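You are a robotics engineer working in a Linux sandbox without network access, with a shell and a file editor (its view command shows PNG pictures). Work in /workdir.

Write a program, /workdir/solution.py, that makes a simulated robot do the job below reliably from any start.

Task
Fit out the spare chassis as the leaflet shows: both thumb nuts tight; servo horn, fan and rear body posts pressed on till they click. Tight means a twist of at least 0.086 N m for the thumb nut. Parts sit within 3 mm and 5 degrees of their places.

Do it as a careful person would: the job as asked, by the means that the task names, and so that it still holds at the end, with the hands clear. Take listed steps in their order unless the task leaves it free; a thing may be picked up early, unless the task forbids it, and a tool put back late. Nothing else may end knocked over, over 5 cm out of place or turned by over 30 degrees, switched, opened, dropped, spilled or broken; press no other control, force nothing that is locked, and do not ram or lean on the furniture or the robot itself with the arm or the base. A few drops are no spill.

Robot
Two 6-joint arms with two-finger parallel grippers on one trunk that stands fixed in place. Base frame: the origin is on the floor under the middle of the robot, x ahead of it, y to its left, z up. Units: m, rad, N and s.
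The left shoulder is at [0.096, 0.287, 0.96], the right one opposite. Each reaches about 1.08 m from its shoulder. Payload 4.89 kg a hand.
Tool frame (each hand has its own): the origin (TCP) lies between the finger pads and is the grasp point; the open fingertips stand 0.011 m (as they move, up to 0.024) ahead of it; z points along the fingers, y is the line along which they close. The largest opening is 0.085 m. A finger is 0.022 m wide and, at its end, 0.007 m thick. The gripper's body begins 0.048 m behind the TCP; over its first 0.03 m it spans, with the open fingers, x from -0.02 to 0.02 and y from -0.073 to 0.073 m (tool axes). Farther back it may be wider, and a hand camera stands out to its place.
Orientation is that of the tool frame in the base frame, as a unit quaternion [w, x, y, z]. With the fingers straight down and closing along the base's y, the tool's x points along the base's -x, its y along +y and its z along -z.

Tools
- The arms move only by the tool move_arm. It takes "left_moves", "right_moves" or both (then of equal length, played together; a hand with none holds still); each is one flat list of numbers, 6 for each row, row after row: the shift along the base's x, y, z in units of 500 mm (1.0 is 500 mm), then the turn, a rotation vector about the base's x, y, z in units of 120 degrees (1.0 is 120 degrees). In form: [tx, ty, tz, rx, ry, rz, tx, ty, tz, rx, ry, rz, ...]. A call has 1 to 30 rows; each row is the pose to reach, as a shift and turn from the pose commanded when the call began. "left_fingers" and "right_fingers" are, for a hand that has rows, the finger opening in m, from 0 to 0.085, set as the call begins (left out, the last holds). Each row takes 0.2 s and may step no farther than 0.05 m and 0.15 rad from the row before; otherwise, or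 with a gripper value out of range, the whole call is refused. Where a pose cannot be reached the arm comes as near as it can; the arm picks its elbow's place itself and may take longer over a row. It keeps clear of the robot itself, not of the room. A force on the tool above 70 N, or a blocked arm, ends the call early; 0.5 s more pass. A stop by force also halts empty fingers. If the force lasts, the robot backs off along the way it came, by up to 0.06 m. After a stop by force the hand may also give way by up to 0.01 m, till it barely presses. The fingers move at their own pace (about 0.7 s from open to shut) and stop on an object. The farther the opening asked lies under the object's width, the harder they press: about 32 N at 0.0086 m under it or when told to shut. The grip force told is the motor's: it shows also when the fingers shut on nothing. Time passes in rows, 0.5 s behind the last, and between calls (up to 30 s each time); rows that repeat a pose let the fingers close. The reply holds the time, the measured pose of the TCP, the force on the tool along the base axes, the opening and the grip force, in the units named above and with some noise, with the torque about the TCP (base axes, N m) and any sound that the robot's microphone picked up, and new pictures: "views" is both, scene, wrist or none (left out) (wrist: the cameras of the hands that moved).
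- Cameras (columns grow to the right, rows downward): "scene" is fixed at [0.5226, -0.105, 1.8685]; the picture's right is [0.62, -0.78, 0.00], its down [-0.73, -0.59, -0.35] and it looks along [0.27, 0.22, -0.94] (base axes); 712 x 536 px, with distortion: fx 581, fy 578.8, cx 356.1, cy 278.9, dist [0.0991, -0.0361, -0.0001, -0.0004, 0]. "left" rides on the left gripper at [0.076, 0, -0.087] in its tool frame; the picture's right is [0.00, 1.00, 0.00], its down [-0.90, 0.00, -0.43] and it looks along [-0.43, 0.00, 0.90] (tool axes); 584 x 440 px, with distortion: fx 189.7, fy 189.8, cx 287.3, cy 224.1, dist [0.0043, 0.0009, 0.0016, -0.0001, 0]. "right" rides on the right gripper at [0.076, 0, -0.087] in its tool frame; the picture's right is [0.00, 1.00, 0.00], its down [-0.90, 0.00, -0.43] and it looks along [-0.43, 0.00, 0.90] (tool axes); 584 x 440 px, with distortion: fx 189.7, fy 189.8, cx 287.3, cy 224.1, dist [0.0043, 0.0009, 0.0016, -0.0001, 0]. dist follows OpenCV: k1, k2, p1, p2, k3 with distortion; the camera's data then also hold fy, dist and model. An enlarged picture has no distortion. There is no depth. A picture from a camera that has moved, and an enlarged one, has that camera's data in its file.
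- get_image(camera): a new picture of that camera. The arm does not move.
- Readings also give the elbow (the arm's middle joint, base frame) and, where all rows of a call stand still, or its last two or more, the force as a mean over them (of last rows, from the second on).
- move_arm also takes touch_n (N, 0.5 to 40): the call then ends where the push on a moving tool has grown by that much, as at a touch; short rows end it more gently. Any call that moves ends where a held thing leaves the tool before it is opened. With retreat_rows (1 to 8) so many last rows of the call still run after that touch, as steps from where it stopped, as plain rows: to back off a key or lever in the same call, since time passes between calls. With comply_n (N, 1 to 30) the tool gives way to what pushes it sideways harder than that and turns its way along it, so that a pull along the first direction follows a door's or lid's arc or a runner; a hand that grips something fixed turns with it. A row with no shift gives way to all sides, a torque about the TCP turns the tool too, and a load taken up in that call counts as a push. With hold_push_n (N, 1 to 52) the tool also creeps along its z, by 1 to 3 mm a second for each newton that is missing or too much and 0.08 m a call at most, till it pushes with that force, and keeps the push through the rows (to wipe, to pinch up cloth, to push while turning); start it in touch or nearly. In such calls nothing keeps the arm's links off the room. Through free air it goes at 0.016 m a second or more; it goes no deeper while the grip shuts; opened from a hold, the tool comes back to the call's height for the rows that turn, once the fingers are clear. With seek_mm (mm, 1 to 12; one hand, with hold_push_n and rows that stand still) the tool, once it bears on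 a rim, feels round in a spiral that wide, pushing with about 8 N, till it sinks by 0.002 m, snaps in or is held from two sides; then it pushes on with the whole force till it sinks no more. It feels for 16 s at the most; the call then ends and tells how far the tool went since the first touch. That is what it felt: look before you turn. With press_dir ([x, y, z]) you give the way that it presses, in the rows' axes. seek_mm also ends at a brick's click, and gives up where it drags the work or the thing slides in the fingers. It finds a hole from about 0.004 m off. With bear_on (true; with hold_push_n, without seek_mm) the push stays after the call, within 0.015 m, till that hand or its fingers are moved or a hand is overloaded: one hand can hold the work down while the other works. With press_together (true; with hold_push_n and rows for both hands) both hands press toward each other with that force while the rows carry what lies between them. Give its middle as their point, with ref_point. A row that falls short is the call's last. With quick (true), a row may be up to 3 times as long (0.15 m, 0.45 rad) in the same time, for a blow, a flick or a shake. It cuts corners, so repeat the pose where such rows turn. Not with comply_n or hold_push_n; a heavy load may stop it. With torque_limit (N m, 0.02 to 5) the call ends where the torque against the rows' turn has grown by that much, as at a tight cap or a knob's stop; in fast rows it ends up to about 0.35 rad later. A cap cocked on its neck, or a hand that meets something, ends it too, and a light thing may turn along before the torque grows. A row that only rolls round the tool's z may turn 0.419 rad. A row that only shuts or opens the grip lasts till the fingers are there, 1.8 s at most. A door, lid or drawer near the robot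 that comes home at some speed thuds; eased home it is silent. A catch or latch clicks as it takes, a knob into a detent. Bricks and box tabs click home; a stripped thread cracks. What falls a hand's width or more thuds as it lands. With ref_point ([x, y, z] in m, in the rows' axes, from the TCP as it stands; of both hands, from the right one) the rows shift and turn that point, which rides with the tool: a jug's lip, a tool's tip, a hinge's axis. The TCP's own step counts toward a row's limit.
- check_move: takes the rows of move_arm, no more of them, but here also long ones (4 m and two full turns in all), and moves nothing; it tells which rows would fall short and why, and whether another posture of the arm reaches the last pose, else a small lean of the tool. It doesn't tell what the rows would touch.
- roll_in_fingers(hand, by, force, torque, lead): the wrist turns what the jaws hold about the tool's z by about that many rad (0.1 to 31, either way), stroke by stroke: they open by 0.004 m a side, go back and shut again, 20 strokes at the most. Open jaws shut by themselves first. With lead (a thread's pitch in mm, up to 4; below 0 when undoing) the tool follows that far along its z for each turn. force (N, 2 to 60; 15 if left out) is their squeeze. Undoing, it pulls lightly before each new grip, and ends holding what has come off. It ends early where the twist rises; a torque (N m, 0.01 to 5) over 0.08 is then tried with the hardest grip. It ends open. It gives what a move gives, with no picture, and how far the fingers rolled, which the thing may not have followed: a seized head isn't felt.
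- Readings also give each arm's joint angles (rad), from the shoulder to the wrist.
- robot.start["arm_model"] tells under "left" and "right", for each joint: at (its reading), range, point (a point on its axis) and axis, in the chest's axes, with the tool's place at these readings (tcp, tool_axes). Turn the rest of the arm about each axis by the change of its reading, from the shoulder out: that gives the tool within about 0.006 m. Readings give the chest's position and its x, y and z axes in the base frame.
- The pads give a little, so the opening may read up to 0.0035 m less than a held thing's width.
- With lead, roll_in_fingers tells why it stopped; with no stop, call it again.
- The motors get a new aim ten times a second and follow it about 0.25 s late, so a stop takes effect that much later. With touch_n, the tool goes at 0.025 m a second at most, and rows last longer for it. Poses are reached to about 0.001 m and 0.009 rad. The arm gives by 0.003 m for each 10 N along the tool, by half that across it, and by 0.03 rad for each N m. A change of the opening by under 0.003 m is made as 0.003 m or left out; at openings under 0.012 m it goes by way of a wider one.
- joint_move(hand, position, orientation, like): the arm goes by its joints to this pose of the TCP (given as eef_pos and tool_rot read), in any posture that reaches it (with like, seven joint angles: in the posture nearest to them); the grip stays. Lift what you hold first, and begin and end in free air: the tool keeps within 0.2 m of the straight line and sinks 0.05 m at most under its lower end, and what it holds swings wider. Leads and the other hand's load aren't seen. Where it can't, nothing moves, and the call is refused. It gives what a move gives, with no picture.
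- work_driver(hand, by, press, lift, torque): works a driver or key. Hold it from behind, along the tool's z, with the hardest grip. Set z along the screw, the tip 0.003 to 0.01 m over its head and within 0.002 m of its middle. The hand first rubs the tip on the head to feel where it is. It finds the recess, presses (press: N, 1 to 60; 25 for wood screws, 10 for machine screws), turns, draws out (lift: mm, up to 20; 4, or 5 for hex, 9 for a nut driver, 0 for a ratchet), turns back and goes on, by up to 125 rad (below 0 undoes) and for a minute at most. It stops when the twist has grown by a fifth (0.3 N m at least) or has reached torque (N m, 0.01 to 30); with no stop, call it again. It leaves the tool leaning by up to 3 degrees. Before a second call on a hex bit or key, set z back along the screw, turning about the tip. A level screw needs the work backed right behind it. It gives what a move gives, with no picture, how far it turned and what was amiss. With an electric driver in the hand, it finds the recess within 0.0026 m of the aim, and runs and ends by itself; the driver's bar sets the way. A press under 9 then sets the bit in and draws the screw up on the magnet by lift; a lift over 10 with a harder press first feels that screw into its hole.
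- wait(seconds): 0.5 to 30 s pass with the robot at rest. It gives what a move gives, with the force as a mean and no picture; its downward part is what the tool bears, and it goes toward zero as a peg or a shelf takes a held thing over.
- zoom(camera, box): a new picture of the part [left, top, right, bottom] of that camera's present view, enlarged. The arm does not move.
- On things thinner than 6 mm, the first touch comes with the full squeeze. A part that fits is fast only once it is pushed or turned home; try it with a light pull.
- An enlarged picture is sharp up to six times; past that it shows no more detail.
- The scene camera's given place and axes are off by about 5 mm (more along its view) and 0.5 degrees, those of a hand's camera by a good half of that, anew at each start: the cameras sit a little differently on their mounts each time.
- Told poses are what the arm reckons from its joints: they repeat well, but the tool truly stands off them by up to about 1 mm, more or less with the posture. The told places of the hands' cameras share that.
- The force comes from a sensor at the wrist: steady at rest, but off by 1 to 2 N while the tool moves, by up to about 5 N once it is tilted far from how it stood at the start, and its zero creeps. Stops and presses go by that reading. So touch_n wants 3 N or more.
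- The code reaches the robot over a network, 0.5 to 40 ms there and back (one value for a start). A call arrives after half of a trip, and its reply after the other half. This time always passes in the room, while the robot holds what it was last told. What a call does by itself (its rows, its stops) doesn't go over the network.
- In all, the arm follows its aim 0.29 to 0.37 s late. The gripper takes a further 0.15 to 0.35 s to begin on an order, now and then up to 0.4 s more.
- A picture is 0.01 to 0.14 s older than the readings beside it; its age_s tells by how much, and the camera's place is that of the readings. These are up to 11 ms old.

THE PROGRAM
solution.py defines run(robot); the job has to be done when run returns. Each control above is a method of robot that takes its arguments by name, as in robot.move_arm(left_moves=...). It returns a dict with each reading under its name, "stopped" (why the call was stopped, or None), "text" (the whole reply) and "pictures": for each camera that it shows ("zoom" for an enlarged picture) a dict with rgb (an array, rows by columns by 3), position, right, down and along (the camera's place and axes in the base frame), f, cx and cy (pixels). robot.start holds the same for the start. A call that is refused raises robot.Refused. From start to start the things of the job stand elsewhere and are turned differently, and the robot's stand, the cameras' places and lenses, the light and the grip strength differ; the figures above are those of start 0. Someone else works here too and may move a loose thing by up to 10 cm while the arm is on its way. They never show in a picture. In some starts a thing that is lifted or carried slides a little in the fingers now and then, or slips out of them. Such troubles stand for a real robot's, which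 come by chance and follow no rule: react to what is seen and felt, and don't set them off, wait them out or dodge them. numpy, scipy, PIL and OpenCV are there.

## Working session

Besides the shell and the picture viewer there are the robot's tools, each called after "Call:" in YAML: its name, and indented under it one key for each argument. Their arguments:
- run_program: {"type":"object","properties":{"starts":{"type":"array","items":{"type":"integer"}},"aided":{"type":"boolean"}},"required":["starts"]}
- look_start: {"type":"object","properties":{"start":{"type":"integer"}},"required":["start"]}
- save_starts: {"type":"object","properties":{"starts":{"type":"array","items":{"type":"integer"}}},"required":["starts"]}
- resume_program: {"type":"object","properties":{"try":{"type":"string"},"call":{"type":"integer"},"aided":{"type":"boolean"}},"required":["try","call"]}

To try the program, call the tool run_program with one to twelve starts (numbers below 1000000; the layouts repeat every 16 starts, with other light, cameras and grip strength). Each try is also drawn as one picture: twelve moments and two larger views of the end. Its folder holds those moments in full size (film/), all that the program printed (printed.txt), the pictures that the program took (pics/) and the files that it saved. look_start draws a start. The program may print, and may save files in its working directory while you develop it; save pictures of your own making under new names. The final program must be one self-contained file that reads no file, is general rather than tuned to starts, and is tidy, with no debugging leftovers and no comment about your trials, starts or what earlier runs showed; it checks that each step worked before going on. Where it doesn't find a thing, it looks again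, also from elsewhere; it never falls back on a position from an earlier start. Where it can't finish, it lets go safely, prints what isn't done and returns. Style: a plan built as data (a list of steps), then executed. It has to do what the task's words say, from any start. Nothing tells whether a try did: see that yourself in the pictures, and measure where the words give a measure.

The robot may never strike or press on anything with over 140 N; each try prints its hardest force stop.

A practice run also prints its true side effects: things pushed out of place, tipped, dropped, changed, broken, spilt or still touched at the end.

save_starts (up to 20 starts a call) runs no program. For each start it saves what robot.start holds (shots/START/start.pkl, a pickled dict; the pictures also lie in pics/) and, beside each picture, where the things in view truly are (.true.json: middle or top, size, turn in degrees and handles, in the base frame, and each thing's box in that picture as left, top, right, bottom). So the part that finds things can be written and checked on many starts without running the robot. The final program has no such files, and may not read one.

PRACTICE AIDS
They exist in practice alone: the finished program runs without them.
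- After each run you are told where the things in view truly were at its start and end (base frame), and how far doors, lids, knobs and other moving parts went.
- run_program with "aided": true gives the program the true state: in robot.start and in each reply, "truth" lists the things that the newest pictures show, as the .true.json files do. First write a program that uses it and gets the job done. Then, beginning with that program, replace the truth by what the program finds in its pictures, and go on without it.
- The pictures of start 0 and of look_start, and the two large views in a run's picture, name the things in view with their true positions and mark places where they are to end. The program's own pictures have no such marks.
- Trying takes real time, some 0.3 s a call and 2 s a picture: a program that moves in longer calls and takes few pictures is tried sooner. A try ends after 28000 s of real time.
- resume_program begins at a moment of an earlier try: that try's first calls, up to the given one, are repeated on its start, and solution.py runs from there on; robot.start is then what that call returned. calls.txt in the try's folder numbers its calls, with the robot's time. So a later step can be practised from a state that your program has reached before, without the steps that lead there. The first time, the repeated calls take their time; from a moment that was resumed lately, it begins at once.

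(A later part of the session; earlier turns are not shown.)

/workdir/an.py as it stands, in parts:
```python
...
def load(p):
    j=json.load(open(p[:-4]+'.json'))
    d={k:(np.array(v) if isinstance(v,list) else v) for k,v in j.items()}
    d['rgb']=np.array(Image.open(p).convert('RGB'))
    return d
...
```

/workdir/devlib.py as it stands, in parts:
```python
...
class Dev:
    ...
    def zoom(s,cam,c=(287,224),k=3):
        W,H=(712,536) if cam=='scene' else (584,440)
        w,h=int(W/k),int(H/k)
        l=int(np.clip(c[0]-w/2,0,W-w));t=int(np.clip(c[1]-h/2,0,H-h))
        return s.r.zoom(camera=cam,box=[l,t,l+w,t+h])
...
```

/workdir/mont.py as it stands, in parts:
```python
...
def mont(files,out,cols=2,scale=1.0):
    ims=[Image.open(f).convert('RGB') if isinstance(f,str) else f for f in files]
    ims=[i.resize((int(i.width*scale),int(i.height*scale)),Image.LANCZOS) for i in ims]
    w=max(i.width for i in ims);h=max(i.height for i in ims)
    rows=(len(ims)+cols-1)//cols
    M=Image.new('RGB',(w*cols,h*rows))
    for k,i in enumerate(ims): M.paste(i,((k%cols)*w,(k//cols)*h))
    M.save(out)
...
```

View /workdir/start0/pics/000_scene.png

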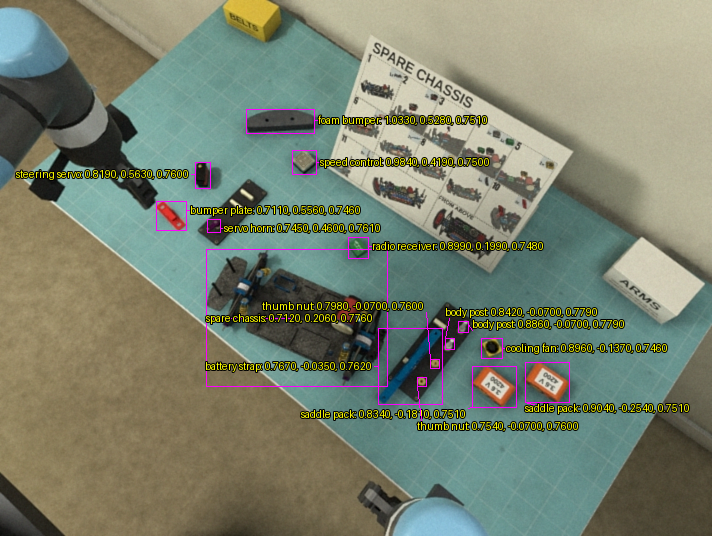

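```bash
cd /workdir && ls v | head -80; ls runs; ls runs/006_start6 runs/006_start6/pics | head -60; cat an.py mont.py; cat d4.py; cat d5.py
```

```text
a.png
b.png
c.png
d.png
leaf.png
002_start1
003_start0
004_start4
005_start0
006_start6
007_start10
007_start11
007_start12
007_start14
007_start3
008_start4
009_start4
runs/006_start6:
cal.pkl
cal2.pkl
calls.txt
film
film.png
log.pkl
pics
printed.txt
solution.py

runs/006_start6/pics:
000_left.json
000_left.png
000_right.json
000_right.png
000_scene.json
000_scene.png
005_zoom.json
005_zoom.png
008_zoom.json
008_zoom.png
011_zoom.json
011_zoom.png
015_zoom.json
015_zoom.png
018_zoom.json
018_zoom.png
022_zoom.json
022_zoom.png
025_zoom.json
025_zoom.png
028_zoom.json
028_zoom.png
032_zoom.json
032_zoom.png
035_zoom.json
035_zoom.png
039_zoom.json
039_zoom.png
042_zoom.json
042_zoom.png
046_zoom.json
046_zoom.png
049_zoom.json
049_zoom.png
054_zoom.json
054_zoom.png
058_zoom.json
058_zoom.png
061_zoom.json
061_zoom.png
069_zoom.json
069_zoom.png
072_zoom.json
072_zoom.png
076_zoom.json
076_zoom.png
import json, numpy as np, cv2, glob
from PIL import Image
def load(p):
    j=json.load(open(p[:-4]+'.json'))
    d={k:(np.array(v) if isinstance(v,list) else v) for k,v in j.items()}
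    d['rgb']=np.array(Image.open(p).convert('RGB'))
    return d
def project(c,P):
    q=np.asarray(P,float)-c['position']
    z=q@c['along'];x=q@c['right']/z;y=q@c['down']/z
    if 'dist' in c:
        k1,k2,p1,p2,k3=c['dist'];r2=x*x+y*y;g=1+k1*r2+k2*r2*r2+k3*r2**3
        x,y=x*g+2*p1*x*y+p2*(r2+2*x*x),y*g+p1*(r2+2*y*y)+2*p2*x*y
    return np.stack([c['f']*x+c['cx'],c.get('fy',c['f'])*y+c['cy']],-1)
def ray(c,uv):
    uv=np.asarray(uv,float)
    x=(uv[...,0]-c['cx'])/c['f'];y=(uv[...,1]-c['cy'])/c.get('fy',c['f'])
    return x[...,None]*c['right']+y[...,None]*c['down']+c['along']
def at_z(c,uv,z):
    r=ray(c,uv);return c['position']+r*((z-c['position'][2])/r[...,2])[...,None]
def warp(c,origin,ex,ey,w,h,res):
    u,v=np.meshgrid(np.arange(w),np.arange(h))
    P=np.asarray(origin)+u[...,None]*res*np.asarray(ex)+v[...,None]*res*np.asarray(ey)
    m=project(c,P).astype(np.float32)
    H,W=c['rgb'].shape[:2]
    ok=(m[...,0]>1)&(m[...,0]<W-2)&(m[...,1]>1)&(m[...,1]<H-2)
    return cv2.remap(c['rgb'],m[...,0],m[...,1],cv2.INTER_CUBIC),ok
import sys
from PIL import Image
def mont(files,out,cols=2,scale=1.0):
    ims=[Image.open(f).convert('RGB') if isinstance(f,str) else f for f in files]
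    ims=[i.resize((int(i.width*scale),int(i.height*scale)),Image.LANCZOS) for i in ims]
    w=max(i.width for i in ims);h=max(i.height for i in ims)
    rows=(len(ims)+cols-1)//cols
    M=Image.new('RGB',(w*cols,h*rows))
    for k,i in enumerate(ims): M.paste(i,((k%cols)*w,(k//cols)*h))
    M.save(out)
if __name__=='__main__':
    mont(sys.argv[4:],sys.argv[1],int(sys.argv[2]),float(sys.argv[3]))
from dims import *
C=pickle.load(open('runs/006_start6/cal2.pkl','rb'))
A=Rot.from_euler('z',-81.28,degrees=True).as_matrix();O=np.array([0.665,0.255,0.7402])+A@[0.0005,0.00085,0]
def sym(p): p=np.array(p,float);return np.r_[p,p*[1,-1]]
def pocket(x,y,a,b,la,lb,h,t=2):
    return [('s',prism(rect(t,la,x=x+s*(a+t)/2,y=y),3,h,0,.3)) for s in(1,-1)]+[('s',prism(rect(lb,t,x=x,y=y+s*(b+t)/2),3,h,0,.3)) for s in(1,-1)]
def ch(d):
    m=[('s',prism(sym([(d.f0,d.f0y),(d.f1,d.f1y),(d.f1+3,d.fy),(d.f2-3,d.fy),(d.f2,d.fy-2.5),(d.f3,28)]),d.z0,d.z1,.3)),
       ('o',prism(rect(330,48,x=0),d.z0,d.z1)),
       ('s',prism(sym([(d.m0,27),(d.m1,d.my-3),(d.m1+4,d.my),(d.m2-4,d.my),(d.m2,d.my-3),(d.m3,27)]),d.z0,d.z1,.3)),
       ('s',prism(rect(40,d.tw,3,x=d.tx-20),d.z0,d.z1,.3))]
    m+=pocket(d.sx,d.sy,d.sa,d.sb,d.sla,d.slb,d.sh,d.st)+pocket(d.rx,d.ry,d.ra,d.rb,d.rla,d.rlb,d.rh)+pocket(d.ex,d.ey,d.ea,d.eb,d.ela,d.elb,d.eh)
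    m+=pocket(d.p1,d.py,d.pa,d.pb,d.pla,d.plb,d.ph)+pocket(d.p2,d.py,d.pa,d.pb,d.pla,d.plb,d.ph)
    for x in(d.u1,d.u2): m+=[('s',prism(circle(d.ud,x,d.uy),3,d.uh,0,.5)),('s',prism(circle(d.vd,x,d.uy),20,d.vh,0,.7))]
    m+=[('s',alongy(prism(circle(d.md,d.mx,d.mz,32),d.my0,d.my1,.5))),('s',alongy(prism(circle(d.bd,d.mx,d.mz,32),d.my1-1,d.by,.5))),('s',alongy(prism(circle(d.gd,d.mx,d.mz,32),d.gy0,d.gy1,.3))),
        ('s',prism(rect(d.ml,d.mw,1,d.mx,d.mmy),3,d.mh,0,1)),('s',prism(rect(d.tl,d.tdw,2,d.tdx),d.tz0,d.tz1,.3))]
    for s in(1,-1):
        m+=[('s',prism(circle(d.pd,d.px,s*d.piy),3,d.pih,0,d.pib)),('s',prism(circle(d.kd,d.kx,s*d.ky),28,d.kh,0,.4)),('m',mark(circle(d.khd,d.kx,s*d.ky),d.kh)),
            ('s',prism(rect(d.kl,d.kw,2,d.kbx,s*d.kby),d.kz0,d.kz1,.5))]
        for ax,shx,shz,tx,tz in((d.a1,d.s1,d.s1z,d.t1,d.t1z),(d.a2,d.s2,d.s2z,d.t2,d.t2z)):
            m+=[('s',prism(rect(d.bl,d.bw,1,ax,s*d.bky),3,d.bh,0,1)),('s',prism(rect(d.hl,d.hw,2,ax,s*d.hy),d.hz0,d.hz1,1)),
                ('s',alongy(prism(circle(d.xd,ax,d.az,6),*sorted((s*d.xy0,s*d.xy1))))),('s',rod((ax,s*70,d.az),(ax,s*94,d.az),4)),
                ('s',rod((ax,s*d.l0,d.l0z),(ax,s*d.l1,d.l1z),3)),('o',rod((ax,s*12,d.az),(ax,s*70,d.az),3.5)),
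                ('o',prism([(ax-18,s*15),(ax+18,s*15),(ax+8,s*72),(ax-8,s*72)],6,11)),
                ('o',rod((shx,s*d.shy0,shz-43),(shx,s*d.shy1,shz),14)),
                ('s',rod((shx,s*(d.shy1+3),shz-5),(shx,s*d.shy1,shz),d.capd)),
                ('o',alongy(prism([(0,0)]*0+[(s*0,30),(s*18,30),(s*34,tz),(s*28,tz),(0,tz-11)],tx-1.5,tx+1.5))[:,[1,0,2]])]
    for ax in(d.a1,d.a2): m+=[('s',alongy(prism(circle(d.wd,ax,d.az),-d.wy,d.wy)))]
    return m
D=dict(f0=-181.5,f0y=32,f1=-175,f1y=57,fy=60,f2=-142,f3=-135,z0=1.5,z1=4,m0=-90,m1=-78,my=74,m2=117,m3=126,tw=48,tx=182,
 sx=-49.7,sy=45.5,sa=41.5,sb=21.5,sla=12,slb=32,sh=15,st=2,rx=1.3,ry=45.5,ra=35,rb=27.5,rla=18,rlb=25,rh=9,ex=49.5,ey=45.5,ea=39.5,eb=37.5,ela=28,elb=30,eh=9,
 p1=-20.5,p2=52,py=-46.5,pa=70,pb=46.5,pla=38,plb=60,ph=9,u1=-66,u2=97,uy=-46.5,ud=7.5,uh=27,vd=4,vh=39,
 md=30,mx=96,mz=30.5,my0=13,my1=63,bd=25,by=70,gd=42,gy0=0,gy1=5,ml=36,mw=5,mmy=10,mh=47,tl=172,tdw=16,tdx=-13,tz0=27,tz1=29,
 pd=6.5,px=-160,piy=28,pih=72,pib=2.5,kd=13,kx=174.5,ky=26.5,kh=45,khd=7,kl=18,kw=22,kbx=172,kby=22,kz0=25,kz1=30,
 a1=-112.5,a2=145.5,s1=-96,s2=121,s1z=52,s2z=59,t1=-103,t2=128,t1z=60,t2z=66,bl=32,bw=6,bky=12,bh=37,hl=13,hw=11,hy=73.5,hz0=8,hz1=40,xd=13.5,xy0=79,xy1=84,az=26,l0=14,l0z=37,l1=72,l1z=40,shy0=57,shy1=30,capd=14,wd=32,wy=4.5)
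im,t,R,d=fit(ch,D,C,O,-81.28,reaches=(3,3,3,2.5,2,1.5,1,.8,.6,.6),sig=3,step=0.0012,vs=0.15)
pickle.dump((t,R,d),open('chfit.pkl','wb'))
for i in im: i.thumbnail((950,700))
mont([im[k] for k in(1,6,9,10,13,14)],'v/a.png',2)
from dims import *
from devlib import q2R
import glob
ms=[]
for f in glob.glob('runs/00[67]*/log.pkl'):
    for c in pickle.load(open(f,'rb')):
        h=c['hand'];R=q2R(c['read'][h+'_tool_rot']);ms.append(np.r_[R.T@(c['position']-c['read'][h+'_eef_pos'])*1000,R.T@c['along'],R.T@c['right']])
np.set_printoptions(precision=4);print(np.mean(ms,0),np.std(ms,0))
m=np.mean(ms,0);al=m[3:6]/np.linalg.norm(m[3:6])
L=pickle.load(open('runs/008_start4/log.pkl','rb'))[:5]
def tip(w): return np.sqrt(57.15**2-(w/2-5)**2)-32.7
def pads(d,w):
    T=tip(w)+d['dz']*(w/85)**2
    o=np.array([(-11,T-d['len']),(11,T-d['len'])]+[(s*(11-d['r']+d['r']*np.cos(a)),T-d['r2']+d['r2']*np.sin(a)) for s in(1,-1) for a in np.radians([0,22,45,68,90])])*[d['w']/22,1]
    out=[]
    for s in(1,-1):
        y=w/2+d['dy']
        out+=[('s',alongy(prism(o,*sorted((s*y,s*(y+d['t']))))))]
        out+=[('o',alongy(prism(rect(17,40,y=T-d['b']-20),*sorted((s*(y+2),s*(y+15))))))]
        out+=[('o',alongy(prism(rect(40,30,y=T-37-15),*sorted((s*(y-8),s*(y+25))))))]
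    return out
d=dict(len=37.5,r=4,r2=4,w=22,t=7.5,dz=0,dy=0,b=9);names=list(d)[:-1]
x=np.zeros(6);piv=np.array([0,0,0.015])
def cam(c,x):
    Q=Rot.from_rotvec(x[3:]).as_matrix();e=dict(c);e['position']=Q@(m[:3]*MM-piv)+piv+x[:3]
    e['along']=Q@al;e['right']=Q@[0,1,0];e['down']=np.cross(e['along'],e['right']);return e
for reach in(6,5,4,3,2,1.5,1,.6,.5,.4):
    J=[];r=[];w=[];ims=[]
    for c in L:
        W=c['read']['left_gripper_width']*1000;e=cam(c,x);mm=pads(d,W);S=samples(mm,np.eye(3),np.zeros(3),e,0.0004);P,T=points(mm,S)
        N,s,g=search(e,P,T,reach*MM)
        J.append(np.c_[-N,-np.cross(P-piv,N)*1000,np.array([np.sum((points(pads({**d,n:d[n]+.01},W),S)[0]-P)*N,1)*1e5 for n in names]).T]);r.append(s*1000);w.append(np.clip(g/.3,0,1)**2)
        im=cv2.resize(gam(c['rgb'],.6),None,fx=1.5,fy=1.5)
        for (u,v),q in zip(project(e,P)*1.5+.25,s): cv2.circle(im,(int(u*16),int(v*16)),16,(0,255,0) if abs(q)<0.00015 else (255,0,255),-1,cv2.LINE_AA,4)
        ims.append(Image.fromarray(im[100:480]))
    J,r,w=map(np.concatenate,(J,r,w));y=np.zeros(J.shape[1]);pr=np.r_[[.01]*3,[1/0.005]*3,[1 if reach<3 else 100]*len(names)]
    for k in range(10):
        Wt=w/(1+((r-J@y)/(reach*.3))**2)/.09;y=np.linalg.solve(J.T@(J*Wt[:,None])+np.diag(pr**2),J.T@(Wt*r)-pr**2*np.r_[x[:3]*1000,x[3:],np.zeros(len(names))])
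    x+=np.r_[y[:3]*MM,y[3:6]]
    for n,v in zip(names,y[6:]): d[n]+=v
print(x[:3]*1000,np.degrees(x[3:]),{k:round(float(v),2) for k,v in d.items()},np.median(abs(r-J@y)))
mont([ims[0],ims[1],ims[2],ims[4]],'v/a.png',2)
```

```bash
cd /workdir && ls shots/0 shots/0/pics; python3 -c "
import json,glob
for s in range(16):
    f=glob.glob(f'shots/{s}/**/*scene.true.json',recursive=True)[0]
    T=json.load(open(f))
    if s==0: print(json.dumps(T)[:1500])
    T=T if isinstance(T,list) else T['things']
    print(s,' '.join('%s(%.0f,%.0f,%d%s)'%(''.join(w[:3] for w in t['name'].split()[-1:]),t['centre'][0]*1000,t['centre'][1]*1000,t['yaw'],(',T%d'%t['tilt'] if t.get('tilt',0)>1 else '')) for t in T))
"
```

```text
shots/0:
pics
start.pkl

shots/0/pics:
000_left.json
000_left.png
000_left.true.json
000_right.json
000_right.png
000_right.true.json
000_scene.json
000_scene.png
000_scene.true.json
{"time_s": 0.0, "things": [{"name": "spare chassis", "centre": [0.712, 0.206, 0.776], "size": [0.364, 0.188, 0.072], "yaw": -76.0, "tilt": 0, "foot_top_z": [0.74, 0.812], "box": [206, 249, 387, 386]}, {"name": "saddle pack", "centre": [0.904, -0.254, 0.751], "size": [0.069, 0.045, 0.023], "yaw": 92.0, "tilt": 0, "foot_top_z": [0.74, 0.763], "box": [525, 362, 569, 402]}, {"name": "saddle pack", "centre": [0.834, -0.181, 0.751], "size": [0.069, 0.045, 0.023], "yaw": 89.0, "tilt": 0, "foot_top_z": [0.74, 0.763], "box": [472, 366, 516, 407]}, {"name": "battery strap", "centre": [0.767, -0.035, 0.762], "size": [0.18, 0.018, 0.012], "yaw": -1.0, "tilt": 0, "foot_top_z": [0.756, 0.768], "box": [378, 328, 442, 404]}, {"name": "steering servo", "centre": [0.819, 0.563, 0.76], "size": [0.054, 0.02, 0.041], "yaw": -142.0, "tilt": 0, "foot_top_z": [0.74, 0.781], "box": [195, 162, 210, 188]}, {"name":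 "radio receiver", "centre": [0.899, 0.199, 0.748], "size": [0.034, 0.026, 0.017], "yaw": -107.0, "tilt": 0, "foot_top_z": [0.74, 0.757], "box": [348, 237, 368, 258]}, {"name": "speed control", "centre": [0.984, 0.419, 0.75], "size": [0.038, 0.036, 0.021], "yaw": 82.0, "tilt": 0, "foot_top_z": [0.74, 0.761], "box": [292, 150, 316, 174]}, {"name": "foam bumper", "centre": [1.033, 0.528, 0.751], "size": [0.042, 0.148, 0.022], "yaw": -138.0, "tilt": 0, "foot_top_z": [0.74, 0.762], "box": [246, 109, 314, 133]}, {"name": "bumper plate", "centre": [0.711, 0.556, 0.746], "size": [0.078, 0.022, 0.012
0 cha(712,206,-76) pac(904,-254,92) pac(834,-181,89) str(767,-35,-1) ser(819,563,-142) rec(899,199,-107) con(984,419,82) bum(1033,528,-138) pla(711,556,-98) nut(754,-70,-90) pos(842,-70,-90) nut(798,-70,-90) pos(886,-70,-90) hor(745,460,-90) fan(896,-137,62)
1 cha(736,267,104) pac(949,92,32) pac(797,-157,-15) str(662,-54,44,T3) ser(676,579,-140) rec(958,484,-137) con(914,327,127) bum(856,633,-79) pla(971,541,-172) nut(756,-1,-88) pos(842,-20,-90) nut(806,-1,-72) pos(886,-20,-90) hor(745,510,-90) fan(969,219,-171)
2 cha(705,163,90) pac(766,-258,101) pac(876,71,-90) str(820,-81,0) ser(650,502,-133) rec(948,-14,29) con(971,-81,-8) bum(860,564,-37) pla(921,347,-66) nut(767,-129,-89) pos(842,-120,-90) nut(798,-120,-90) pos(886,-120,-90) hor(745,410,-90) fan(974,-265,-174)
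3 cha(824,277,-91) pac(658,-106,100) pac(643,31,168) str(909,55,-179) ser(634,523,-124) rec(966,361,7) con(659,158,-149) bum(1014,527,-174) pla(794,682,132) nut(754,-20,-90) pos(842,-20,-90) nut(839,11,-87) pos(886,-20,-90) hor(745,510,-90) fan(984,-35,136)
4 cha(748,54,-96) pac(627,-276,-91) pac(892,-293,-136) str(773,-361,87) ser(667,344,-14) rec(946,221,91) con(979,344,-45) bum(941,464,-165) pla(801,357,82,T6) nut(765,-205,-101) pos(842,-220,-90) nut(811,-206,-98) pos(886,-220,-90) hor(745,310,-90) fan(967,93,-3)
5 cha(788,293,-91) pac(803,-118,-135) pac(788,-229,-10) str(842,66,-174) ser(783,642,-110) rec(977,480,-144) con(1002,-6,59) bum(986,594,-141) pla(959,342,-169) nut(759,-5,-87) pos(842,-20,-90) nut(811,8,-91) pos(886,-20,-90) hor(745,510,-90) fan(953,197,-177)
6 cha(665,255,-81) pac(891,-97,157) pac(659,-52,-43) str(960,-196,-154) ser(975,479,-141) rec(855,343,80) con(888,283,-118) bum(939,694,-23) pla(941,395,159) nut(754,-20,-90) pos(842,-20,-90) nut(787,12,-92) pos(886,-20,-90) hor(745,510,-90) fan(1024,-1,-99)
7 cha(746,267,86) pac(845,-214,88) pac(923,-100,-40) str(717,-129,-70) ser(643,563,-156) rec(944,315,178) con(900,459,-109) bum(1045,511,132) pla(795,700,-74) nut(754,-20,-90) pos(842,-20,-90) nut(806,0,-86) pos(886,-20,-90) hor(745,510,-90) fan(891,137,-110)
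8 cha(725,67,-94) pac(742,-365,8) pac(879,-45,108) str(717,-177,-177,T7) ser(858,415,144) rec(1005,249,75) con(913,98,145) bum(782,455,-174) pla(945,488,-84) nut(754,-220,-90) pos(842,-220,-90) nut(809,-216,-86,T42) pos(886,-220,-90) hor(745,310,-90) fan(902,-306,84)
9 cha(811,178,-92) pac(820,-293,-58) pac(1046,-150,-47) str(791,-40,167,T108) ser(675,503,62) rec(968,159,-95) con(954,261,154) bum(971,496,-95) pla(951,368,-108) nut(754,-120,-90) pos(842,-120,-90) nut(798,-120,-90) pos(886,-120,-90) hor(745,410,-90) fan(961,27,134)
10 cha(713,144,-86) pac(742,-235,-8) pac(963,-45,88) str(874,62,79) ser(923,537,45) rec(657,369,-65) con(910,230,141) bum(1037,463,-91) pla(791,509,-61) nut(754,-170,-90) pos(842,-170,-90) nut(800,-147,-89) pos(886,-170,-90) hor(745,360,-90) fan(958,141,-4)
11 cha(750,102,-95) pac(687,-278,-140) pac(853,-310,-178) str(820,-131,0) ser(676,591,-14) rec(918,507,18) con(978,-120,-43) bum(736,435,97) pla(982,387,15) nut(754,-170,-90) pos(842,-170,-90) nut(798,-170,-90) pos(886,-170,-90) hor(745,360,-90) fan(899,-20,177)
12 cha(722,28,-72) pac(663,-228,-74) pac(946,-416,37) str(952,-95,77) ser(832,382,-172) rec(974,347,-125) con(937,218,146) bum(935,516,169) pla(733,444,-94) nut(749,-208,-102) pos(842,-220,-90) nut(789,-202,-88) pos(886,-220,-90) hor(745,310,-90) fan(846,-277,158)
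13 cha(711,214,-88) pac(963,-246,53) pac(872,192,-162) str(735,-196,-165) ser(700,535,-122) rec(920,448,141) con(994,45,90) bum(827,611,-121) pla(975,460,98) nut(773,-80,-93) pos(842,-70,-90) nut(798,-70,-90) pos(886,-70,-90) hor(745,460,-90) fan(914,112,153)
14 cha(817,147,-96) pac(957,-217,-131) pac(646,-128,154) str(820,-81,0) ser(645,383,-18) rec(1002,516,179) con(999,-51,-118) bum(791,539,168) pla(655,168,80) nut(754,-120,-90) pos(842,-120,-90) nut(798,-120,-90) pos(886,-120,-90) hor(745,410,-90) fan(990,62,8)
15 cha(791,68,-92) pac(720,-430,-25) pac(954,-284,15) str(820,-181,0) ser(806,422,-65) rec(645,248,-178) con(1000,60,-164) bum(970,283,0) pla(961,469,103) nut(775,-225,-102,T90) pos(842,-220,-90) nut(810,-223,-96,T38) pos(886,-220,-90) hor(745,310,-90) fan(964,-42,164)
```

```bash
cd /workdir && python3 -c "
from mont import mont
import glob
f=sorted(glob.glob('runs/006_start6/pics/*zoom.png'))
mont([f[i] for i in (1,6,9,10,13,14)],'v/a.png',2,1.1)
"; cat dims.py; cat ba.py; cat runs/009_start4/printed.txt | head -40; cat ex.py
```

```text
from vis0 import *
import pickle,json,sys
from ba import corrected,axes,matches,gap,gam
from scipy.optimize import least_squares
from PIL import Image
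from mont import mont
import os
np.set_printoptions(precision=3,suppress=True,linewidth=200)
def views(run,name):
    f=run+'/cal3.pkl'
    if not os.path.exists(f):
        L=pickle.load(open(run+'/log.pkl','rb'));out=[]
        for h in('left','right'):
            K=[c for c in L if c['hand']==h and c['name']=='cal']
            if not K: continue
            M=matches(K)
            def res(x):
                C=[corrected(c,x) for c in K];G=[gap(C[i],C[j],a,b) for i,j,a,b in M]
                return np.concatenate([g[0] for g in G]+[g[1][:,2]-0.744 for g in G])*1000
            x=np.zeros(6)
            for fs in(3,.5,.15): x=least_squares(res,x,loss='cauchy',f_scale=fs,x_scale=1e-3).x
            print(run,h,x[:3]*1000,np.degrees(x[3:]))
            out+=[corrected(c,x) for c in L if c['hand']==h]
        pickle.dump(out,open(f,'wb'))
    return [c for c in pickle.load(open(f,'rb')) if c['name']==name]
def fit(build,dims,V,t,yaw,reaches=(3,2,1.2,.8,.6,.5,.5),sig=1.0,out=None,vs=0.35,step=0.0007,tilt=1e-4):
    names=list(dims);d0=np.array([dims[n] for n in names],float);d=d0.copy();t=np.array(t,float);R=Rot.from_euler('z',yaw,degrees=True).as_matrix()
    off=np.zeros((len(V),3));nd=len(d)
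    B=lambda d:build(type('D',(),dict(zip(names,d))))
    for it,reach in enumerate(reaches):
        m=B(d);mj=[B(d+0.01*np.eye(nd)[k]) for k in range(nd)];J=[];r=[];w=[];dbg=[]
        for vi,c in enumerate(V):
            S=samples(m,R,t+off[vi],c,step)
            if not S: continue
            X,T=points(m,S);P=X@R.T+t+off[vi]
            N,s,g=search(c,P,T@R.T,reach*MM)
            Jv=np.zeros((len(P),6+nd+3*len(V)));Jv[:,:3]=N;Jv[:,3:6]=np.cross(P-t,N)*1000
            for k in range(nd): Jv[:,6+k]=np.sum(((points(mj[k],S)[0]-X)@R.T)*N,1)/0.01*1000
            Jv[:,6+nd+3*vi:9+nd+3*vi]=N
            J.append(Jv);r.append(s*1000);w.append(np.clip(g/0.12,0,1)**2);dbg.append((c,P,N,s))
        J,r,w=map(np.concatenate,(J,r,w))
        pr=np.r_[[0.01]*3,1/tilt,1/tilt,1,np.full(nd,1/(sig if it>0 else 0.01)),np.full(3*len(V),1/vs)];cur=np.r_[np.zeros(6),d-d0,off.ravel()*1000]
        x=np.zeros(J.shape[1])
        for k in range(12):
            e=r-J@x;W=w/(1+(e/(reach*0.3))**2)/0.5**2
            H=J.T@(J*W[:,None])+np.diag(pr**2);x=np.linalg.solve(H,J.T@(W*r)-pr**2*cur)
        t+=x[:3]*MM;R=Rot.from_rotvec(x[3:6]).as_matrix()@R;d+=x[6:6+nd];off+=x[6+nd:].reshape(-1,3)*MM
    sd=np.sqrt(np.diag(np.linalg.inv(H)))
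    print('t',t*1000,'yaw %.2f'%np.degrees(np.arctan2(R[1,0],R[0,0])),'med %.3f'%np.median(abs(e)),'off %.2f'%(abs(off).max()*1000))
    print('  '+' '.join(f'{n}={v:.2f}'+('?' if s>0.3 else '') for n,v,s in zip(names,d,sd[6:])))
    ims=[]
    for c,P,N,s in dbg:
        im=cv2.resize(gam(c['rgb'],.7),None,fx=2,fy=2,interpolation=cv2.INTER_CUBIC);q=project(c,P)*2+.5
        for (u,v),e in zip(q,s): cv2.circle(im,(int(u*16),int(v*16)),16,(0,255,0) if abs(e)<0.00025 else (255,0,255),-1,cv2.LINE_AA,4)
        lo=np.maximum(q.min(0)-20,0).astype(int);hi=(q.max(0)+20).astype(int)
        ims.append(Image.fromarray(im[lo[1]:hi[1],lo[0]:hi[0]]))
    return ims,t,R,dict(zip(names,d))
import pickle,numpy as np,cv2,sys
from scipy.optimize import least_squares
from scipy.spatial.transform import Rotation as Rot
from an import *
np.set_printoptions(precision=4,suppress=True,linewidth=200)
def axes(c):
    A=np.stack([c['right'],c['down'],c['along']],1);U,_,V=np.linalg.svd(A);return U@V
def corrected(c,x):
    A=axes(c);d=dict(c);d['position']=c['position']+A@x[:3]
    A=A@Rot.from_rotvec(x[3:6]).as_matrix();d['right'],d['down'],d['along']=A.T;return d
def matches(L,tol=0.008):
    sift=cv2.SIFT_create(contrastThreshold=0.015)
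    F=[]
    for c in L:
        g=cv2.cvtColor(c['rgb'],cv2.COLOR_RGB2GRAY);g=np.clip(255*(g/255.)**.6,0,255).astype(np.uint8)
        k,d=sift.detectAndCompute(g,None);F.append((np.array([p.pt for p in k]),d))
    M=[];bf=cv2.BFMatcher()
    for i in range(len(L)):
        for j in range(i):
            if np.linalg.norm(L[i]['position']-L[j]['position'])<0.02: continue
            m=[a for a,b in bf.knnMatch(F[i][1],F[j][1],k=2) if a.distance<0.7*b.distance]
            if len(m)<5: continue
            a=F[i][0][[x.queryIdx for x in m]];b=F[j][0][[x.trainIdx for x in m]]
            e,P=gap(L[i],L[j],a,b);ok=(abs(e)<tol)&(P[:,2]>0.72)&(P[:,2]<0.83)
            if ok.sum()>=5: M.append((i,j,a[ok],b[ok]))
    return M
def gap(c1,c2,a,b):
    r1=ray(c1,a);r2=ray(c2,b);n=np.cross(r1,r2);nn=np.linalg.norm(n,axis=1);d=c2['position']-c1['position']
    t=np.sum(np.cross(d,r2)*n,1)/nn**2;u=np.sum(np.cross(d,r1)*n,1)/nn**2
    return n@d/nn,(c1['position']+r1*t[:,None]+c2['position']+r2*u[:,None])/2
def solve(L,M):
    def res(x):
        C=[corrected(c,x) for c in L]
        return np.concatenate([gap(C[i],C[j],a,b)[0] for i,j,a,b in M])*1000
    x=np.zeros(6)
    for fs in (2,0.5,0.15): x=least_squares(res,x,loss='cauchy',f_scale=fs,x_scale=1e-3).x
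    return x,res(x)
if __name__=='__main__':
    L=pickle.load(open(sys.argv[1]+'/log.pkl','rb'))
    M=matches(L);print(len(M),sum(len(m[2]) for m in M))
    x,r=solve(L,M);print(x[:3]*1000,np.degrees(x[3:]),np.median(abs(r)))
    C=[corrected(c,x) for c in L]
    for i,j,a,b in M:
        e,P=gap(C[i],C[j],a,b)
        if len(a)>25:print(L[i]['name'],L[j]['name'],len(a),'%.2f %.2f z %.4f'%(np.median(e)*1000,np.median(abs(e-np.median(e)))*1000,np.median(P[:,2])))
    pickle.dump(C,open(sys.argv[1]+'/cal.pkl','wb'))
def refine_views(C,M,sig=(0.0005,0.001)):
    n=len(C)
    def res(x):
        D=[corrected(c,x[6*i:6*i+6]) for i,c in enumerate(C)]
        r=np.concatenate([gap(D[i],D[j],a,b)[0] for i,j,a,b in M])/0.0001
        r=np.sign(r)*np.sqrt(np.log1p(r*r))
        return np.concatenate([r,(x.reshape(-1,6)/np.repeat(sig,3)).ravel()])
    x=least_squares(res,np.zeros(6*n),x_scale=1e-3,max_nfev=15).x
    return [corrected(c,x[6*i:6*i+6]) for i,c in enumerate(C)]
def grid(im,x0,y1,res,step=10):
    im=np.ascontiguousarray(im);h,w=im.shape[:2];o=im.copy()
    for x in range(int(np.ceil(x0/step))*step,int(x0+w*res),step):
        u=int(round((x-x0)/res));cv2.line(o,(u,0),(u,h),(255,255,0),1);cv2.putText(im,str(x),(u+2,12),0,0.4,(255,255,255),1)
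    for y in range(int(np.floor(y1/step))*step,int(y1-h*res),-step):
        v=int(round((y1-y)/res));cv2.line(o,(0,v),(w,v),(255,255,0),1);cv2.putText(im,str(y),(2,v-2),0,0.4,(255,255,255),1)
    return cv2.addWeighted(im,0.8,o,0.2,0)
def gam(im,g=0.6): return (255*(im/255.)**g).astype(np.uint8)
go [ 0.   0.8 -0.2] [-0.34  0.11  0.  ] 3.1 [0.0, -0.5, -0.5] [0.06, 0.0, 0.0]
wait [ 0.1  0.2 -0.3] [-0.11  0.    0.11] 4.6 [-0.2, -0.2, 0.3] [0.03, -0.01, 0.0]
[0.0003, 0, 0] [-0.2  0.2 -0.3] [-0.11  0.    0.11] 5.5 [-0.4, -0.4, 0.3] [0.06, -0.06, 0.0]
[0.0003, 0, 0] [-0.5  0.2 -0.3] [-0.11  0.    0.11] 6.3 [-0.1, -0.3, 0.2] [0.05, 0.0, -0.01]
[0, 0.0003, 0] [-0.5 -0.1 -0.3] [-0.11  0.    0.11] 7.1 [-0.5, -0.2, 0.3] [0.02, -0.06, 0.0]
[0, 0.0003, 0] [-0.3  0.7 -0.3] [-0.11  0.    0.11] 8.0 [0.2, -0.2, 0.2] [0.03, 0.03, 0.0]
[0, -0.0005, 0] [-0.6  0.1 -0.4] [-0.11  0.    0.11] 8.8 [-0.2, -0.4, 0.0] [0.05, -0.01, 0.0]
[-0.0005, 0, 0] [-0.1  0.1 -0.4] [-0.11  0.    0.11] 9.6 [-0.1, -0.3, -0.1] [0.03, -0.01, -0.01]
[0, 0, -0.005] [-0.1  0.3  0.3] [-0.11  0.    0.11] 10.5 [-0.3, -0.4, 0.0] [0.03, -0.04, -0.01]
[0, 0, -0.01] [-0.2  0.   0. ] [-0.11  0.    0.11] 11.3 [0.6, -0.6, -0.1] [0.08, 0.09, -0.01]
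[0, 0, -0.02] [ 0.1  0.1 -0.1] [-0.11  0.    0.11] 12.1 [-0.1, -0.4, 0.0] [0.05, -0.02, 0.0]
[0, 0, 0.02] [ 0.2  0.3 -0.3] [-0.11  0.    0.11] 13.0 [0.1, -0.1, -0.8] [0.01, 0.05, -0.03]
0.2 [ 0.2  0.2 -0.2] [-0.11 -0.   -0.09] 13.8 [0.0, -0.3, -0.6] [0.04, 0.02, -0.03]
0.2 [ 0.2  0.2 -0.2] [-0.11 -0.   -0.29] 14.6 [-0.1, -0.2, -0.5] [0.03, 0.0, -0.02]
-0.3 [ 0.2  0.2 -0.1] [-0.11 -0.    0.01] 15.5 [-0.1, -0.2, -0.3] [0.02, 0.0, -0.03]
5 [ 0.2  0.2 -0.2] [-0.11 -0.01  0.06] 16.3 [0.0, -0.5, -0.4] [0.06, 0.0, -0.03]
-5 [ 0.2  0.2 -0.2] [-0.11 -0.    0.13] 17.1 [0.2, -0.6, -0.5] [0.07, 0.04, -0.02]
go [-0.2  1.2  0.7] [ 0.07 -0.09  0.02] 20.6 [0.0, -0.5, -0.5] [0.07, -0.01, -0.02]
wait [-0.2  1.2  0.6] [ 0.07 -0.09  0.02] 22.1 [0.1, -0.6, -0.6] [0.07, 0.0, -0.02]
[0.0003, 0, 0] [ 0.3  0.1 -0.3] [ 0.16 -0.01  0.02] 23.8 [-0.1, -0.7, -0.2] [0.08, -0.01, -0.02]
[0.0003, 0, 0] [ 0.   0.1 -0.2] [ 0.07 -0.09  0.02] 24.7 [-0.2, -0.6, -0.3] [0.08, -0.02, -0.02]
[0, 0.0003, 0] [ 0.  -0.2 -0.2] [ 0.07 -0.09  0.02] 25.5 [-0.3, -0.6, -0.4] [0.08, -0.04, -0.02]
[0, 0.0003, 0] [ 0.  -0.5 -0.2] [ 0.07 -0.09  0.02] 26.3 [0.0, -0.4, -0.2] [0.05, 0.0, -0.02]
[0, -0.0005, 0] [ 0.   0.  -0.2] [ 0.07 -0.09  0.02] 27.2 [0.0, -0.5, -0.4] [0.06, 0.0, -0.02]
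[-0.0005, 0, 0] [ 0.6  0.  -0.2] [ 0.07 -0.09  0.02] 28.0 [-0.2, -0.4, -0.4] [0.04, -0.04, -0.02]
[0, 0, -0.005] [ 0.2 -0.1  0.1] [ 0.07 -0.09  0.02] 28.8 [0.2, -0.3, 0.1] [0.03, 0.03, 0.0]
[0, 0, -0.01] [ 0.  -0.2  0.2] [ 0.07 -0.09  0.02] 29.7 [-0.1, -0.2, -0.3] [0.0, 0.0, -0.02]
[0, 0, -0.02] [ 0.1 -0.3  0.2] [ 0.07 -0.09  0.02] 30.5 [0.0, -0.1, 0.1] [0.01, 0.01, -0.01]
[0, 0, 0.02] [-0.5 -0.3 -0.1] [ 0.07 -0.09  0.02] 31.5 [0.1, -0.7, -0.6] [0.07, 0.02, -0.01]
0.2 [-0.1 -0.2  0.4] [ 0.07 -0.09 -0.18] 32.3 [0.3, -0.8, -0.6] [0.08, 0.05, -0.02]
0.2 [-0.1 -0.2  0.4] [ 0.07 -0.09  0.11] 33.2 [0.5, -0.3, -0.6] [0.03, 0.06, -0.01]
-0.3 [-0.1 -0.2  0.3] [ 0.07 -0.09 -0.08] 34.0 [-0.1, -0.3, -0.6] [0.03, -0.03, -0.02]
5 [-0.1 -0.2  0.4] [ 0.08 -0.08 -0.21] 34.8 [0.1, -0.7, -0.4] [0.07, 0.01, -0.02]
-5 [-0.1 -0.2  0.3] [ 0.07 -0.09  0.08] 35.7 [0.0, -0.2, -0.7] [0.03, 0.02, -0.02]
def run(robot):
    d=Dev(robot)
    def show(tag,r,p,R):
        print(tag,(np.array(r['left_eef_pos'])-p)*1000,Rot.from_matrix(q2R(r['left_tool_rot'])@R.T).as_rotvec(degrees=True).round(2),r['t'],r['left_wrist_force'],r['left_moment'])
    for p,R in(([0.7,0.62,0.9],DOWN),([0.85,0.2,0.9],Rz(80)@DOWN)):
        p=np.array(p);show('go',d.goto('left',p,R),p,R);show('wait',robot.wait(seconds=1),p,R)
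        for dp in([.0003,0,0],[.0003,0,0],[0,.0003,0],[0,.0003,0],[0,-.0005,0],[-.0005,0,0],[0,0,-.005],[0,0,-.01],[0,0,-.02],[0,0,.02]):
            p=p+dp;show(str(dp),d.goto('left',p,R),p,R)
        for a in(.2,.2,-.3,5,-5):
            R=Rz(a)@R;show(str(a),d.goto('left',p,R),p,R)
```

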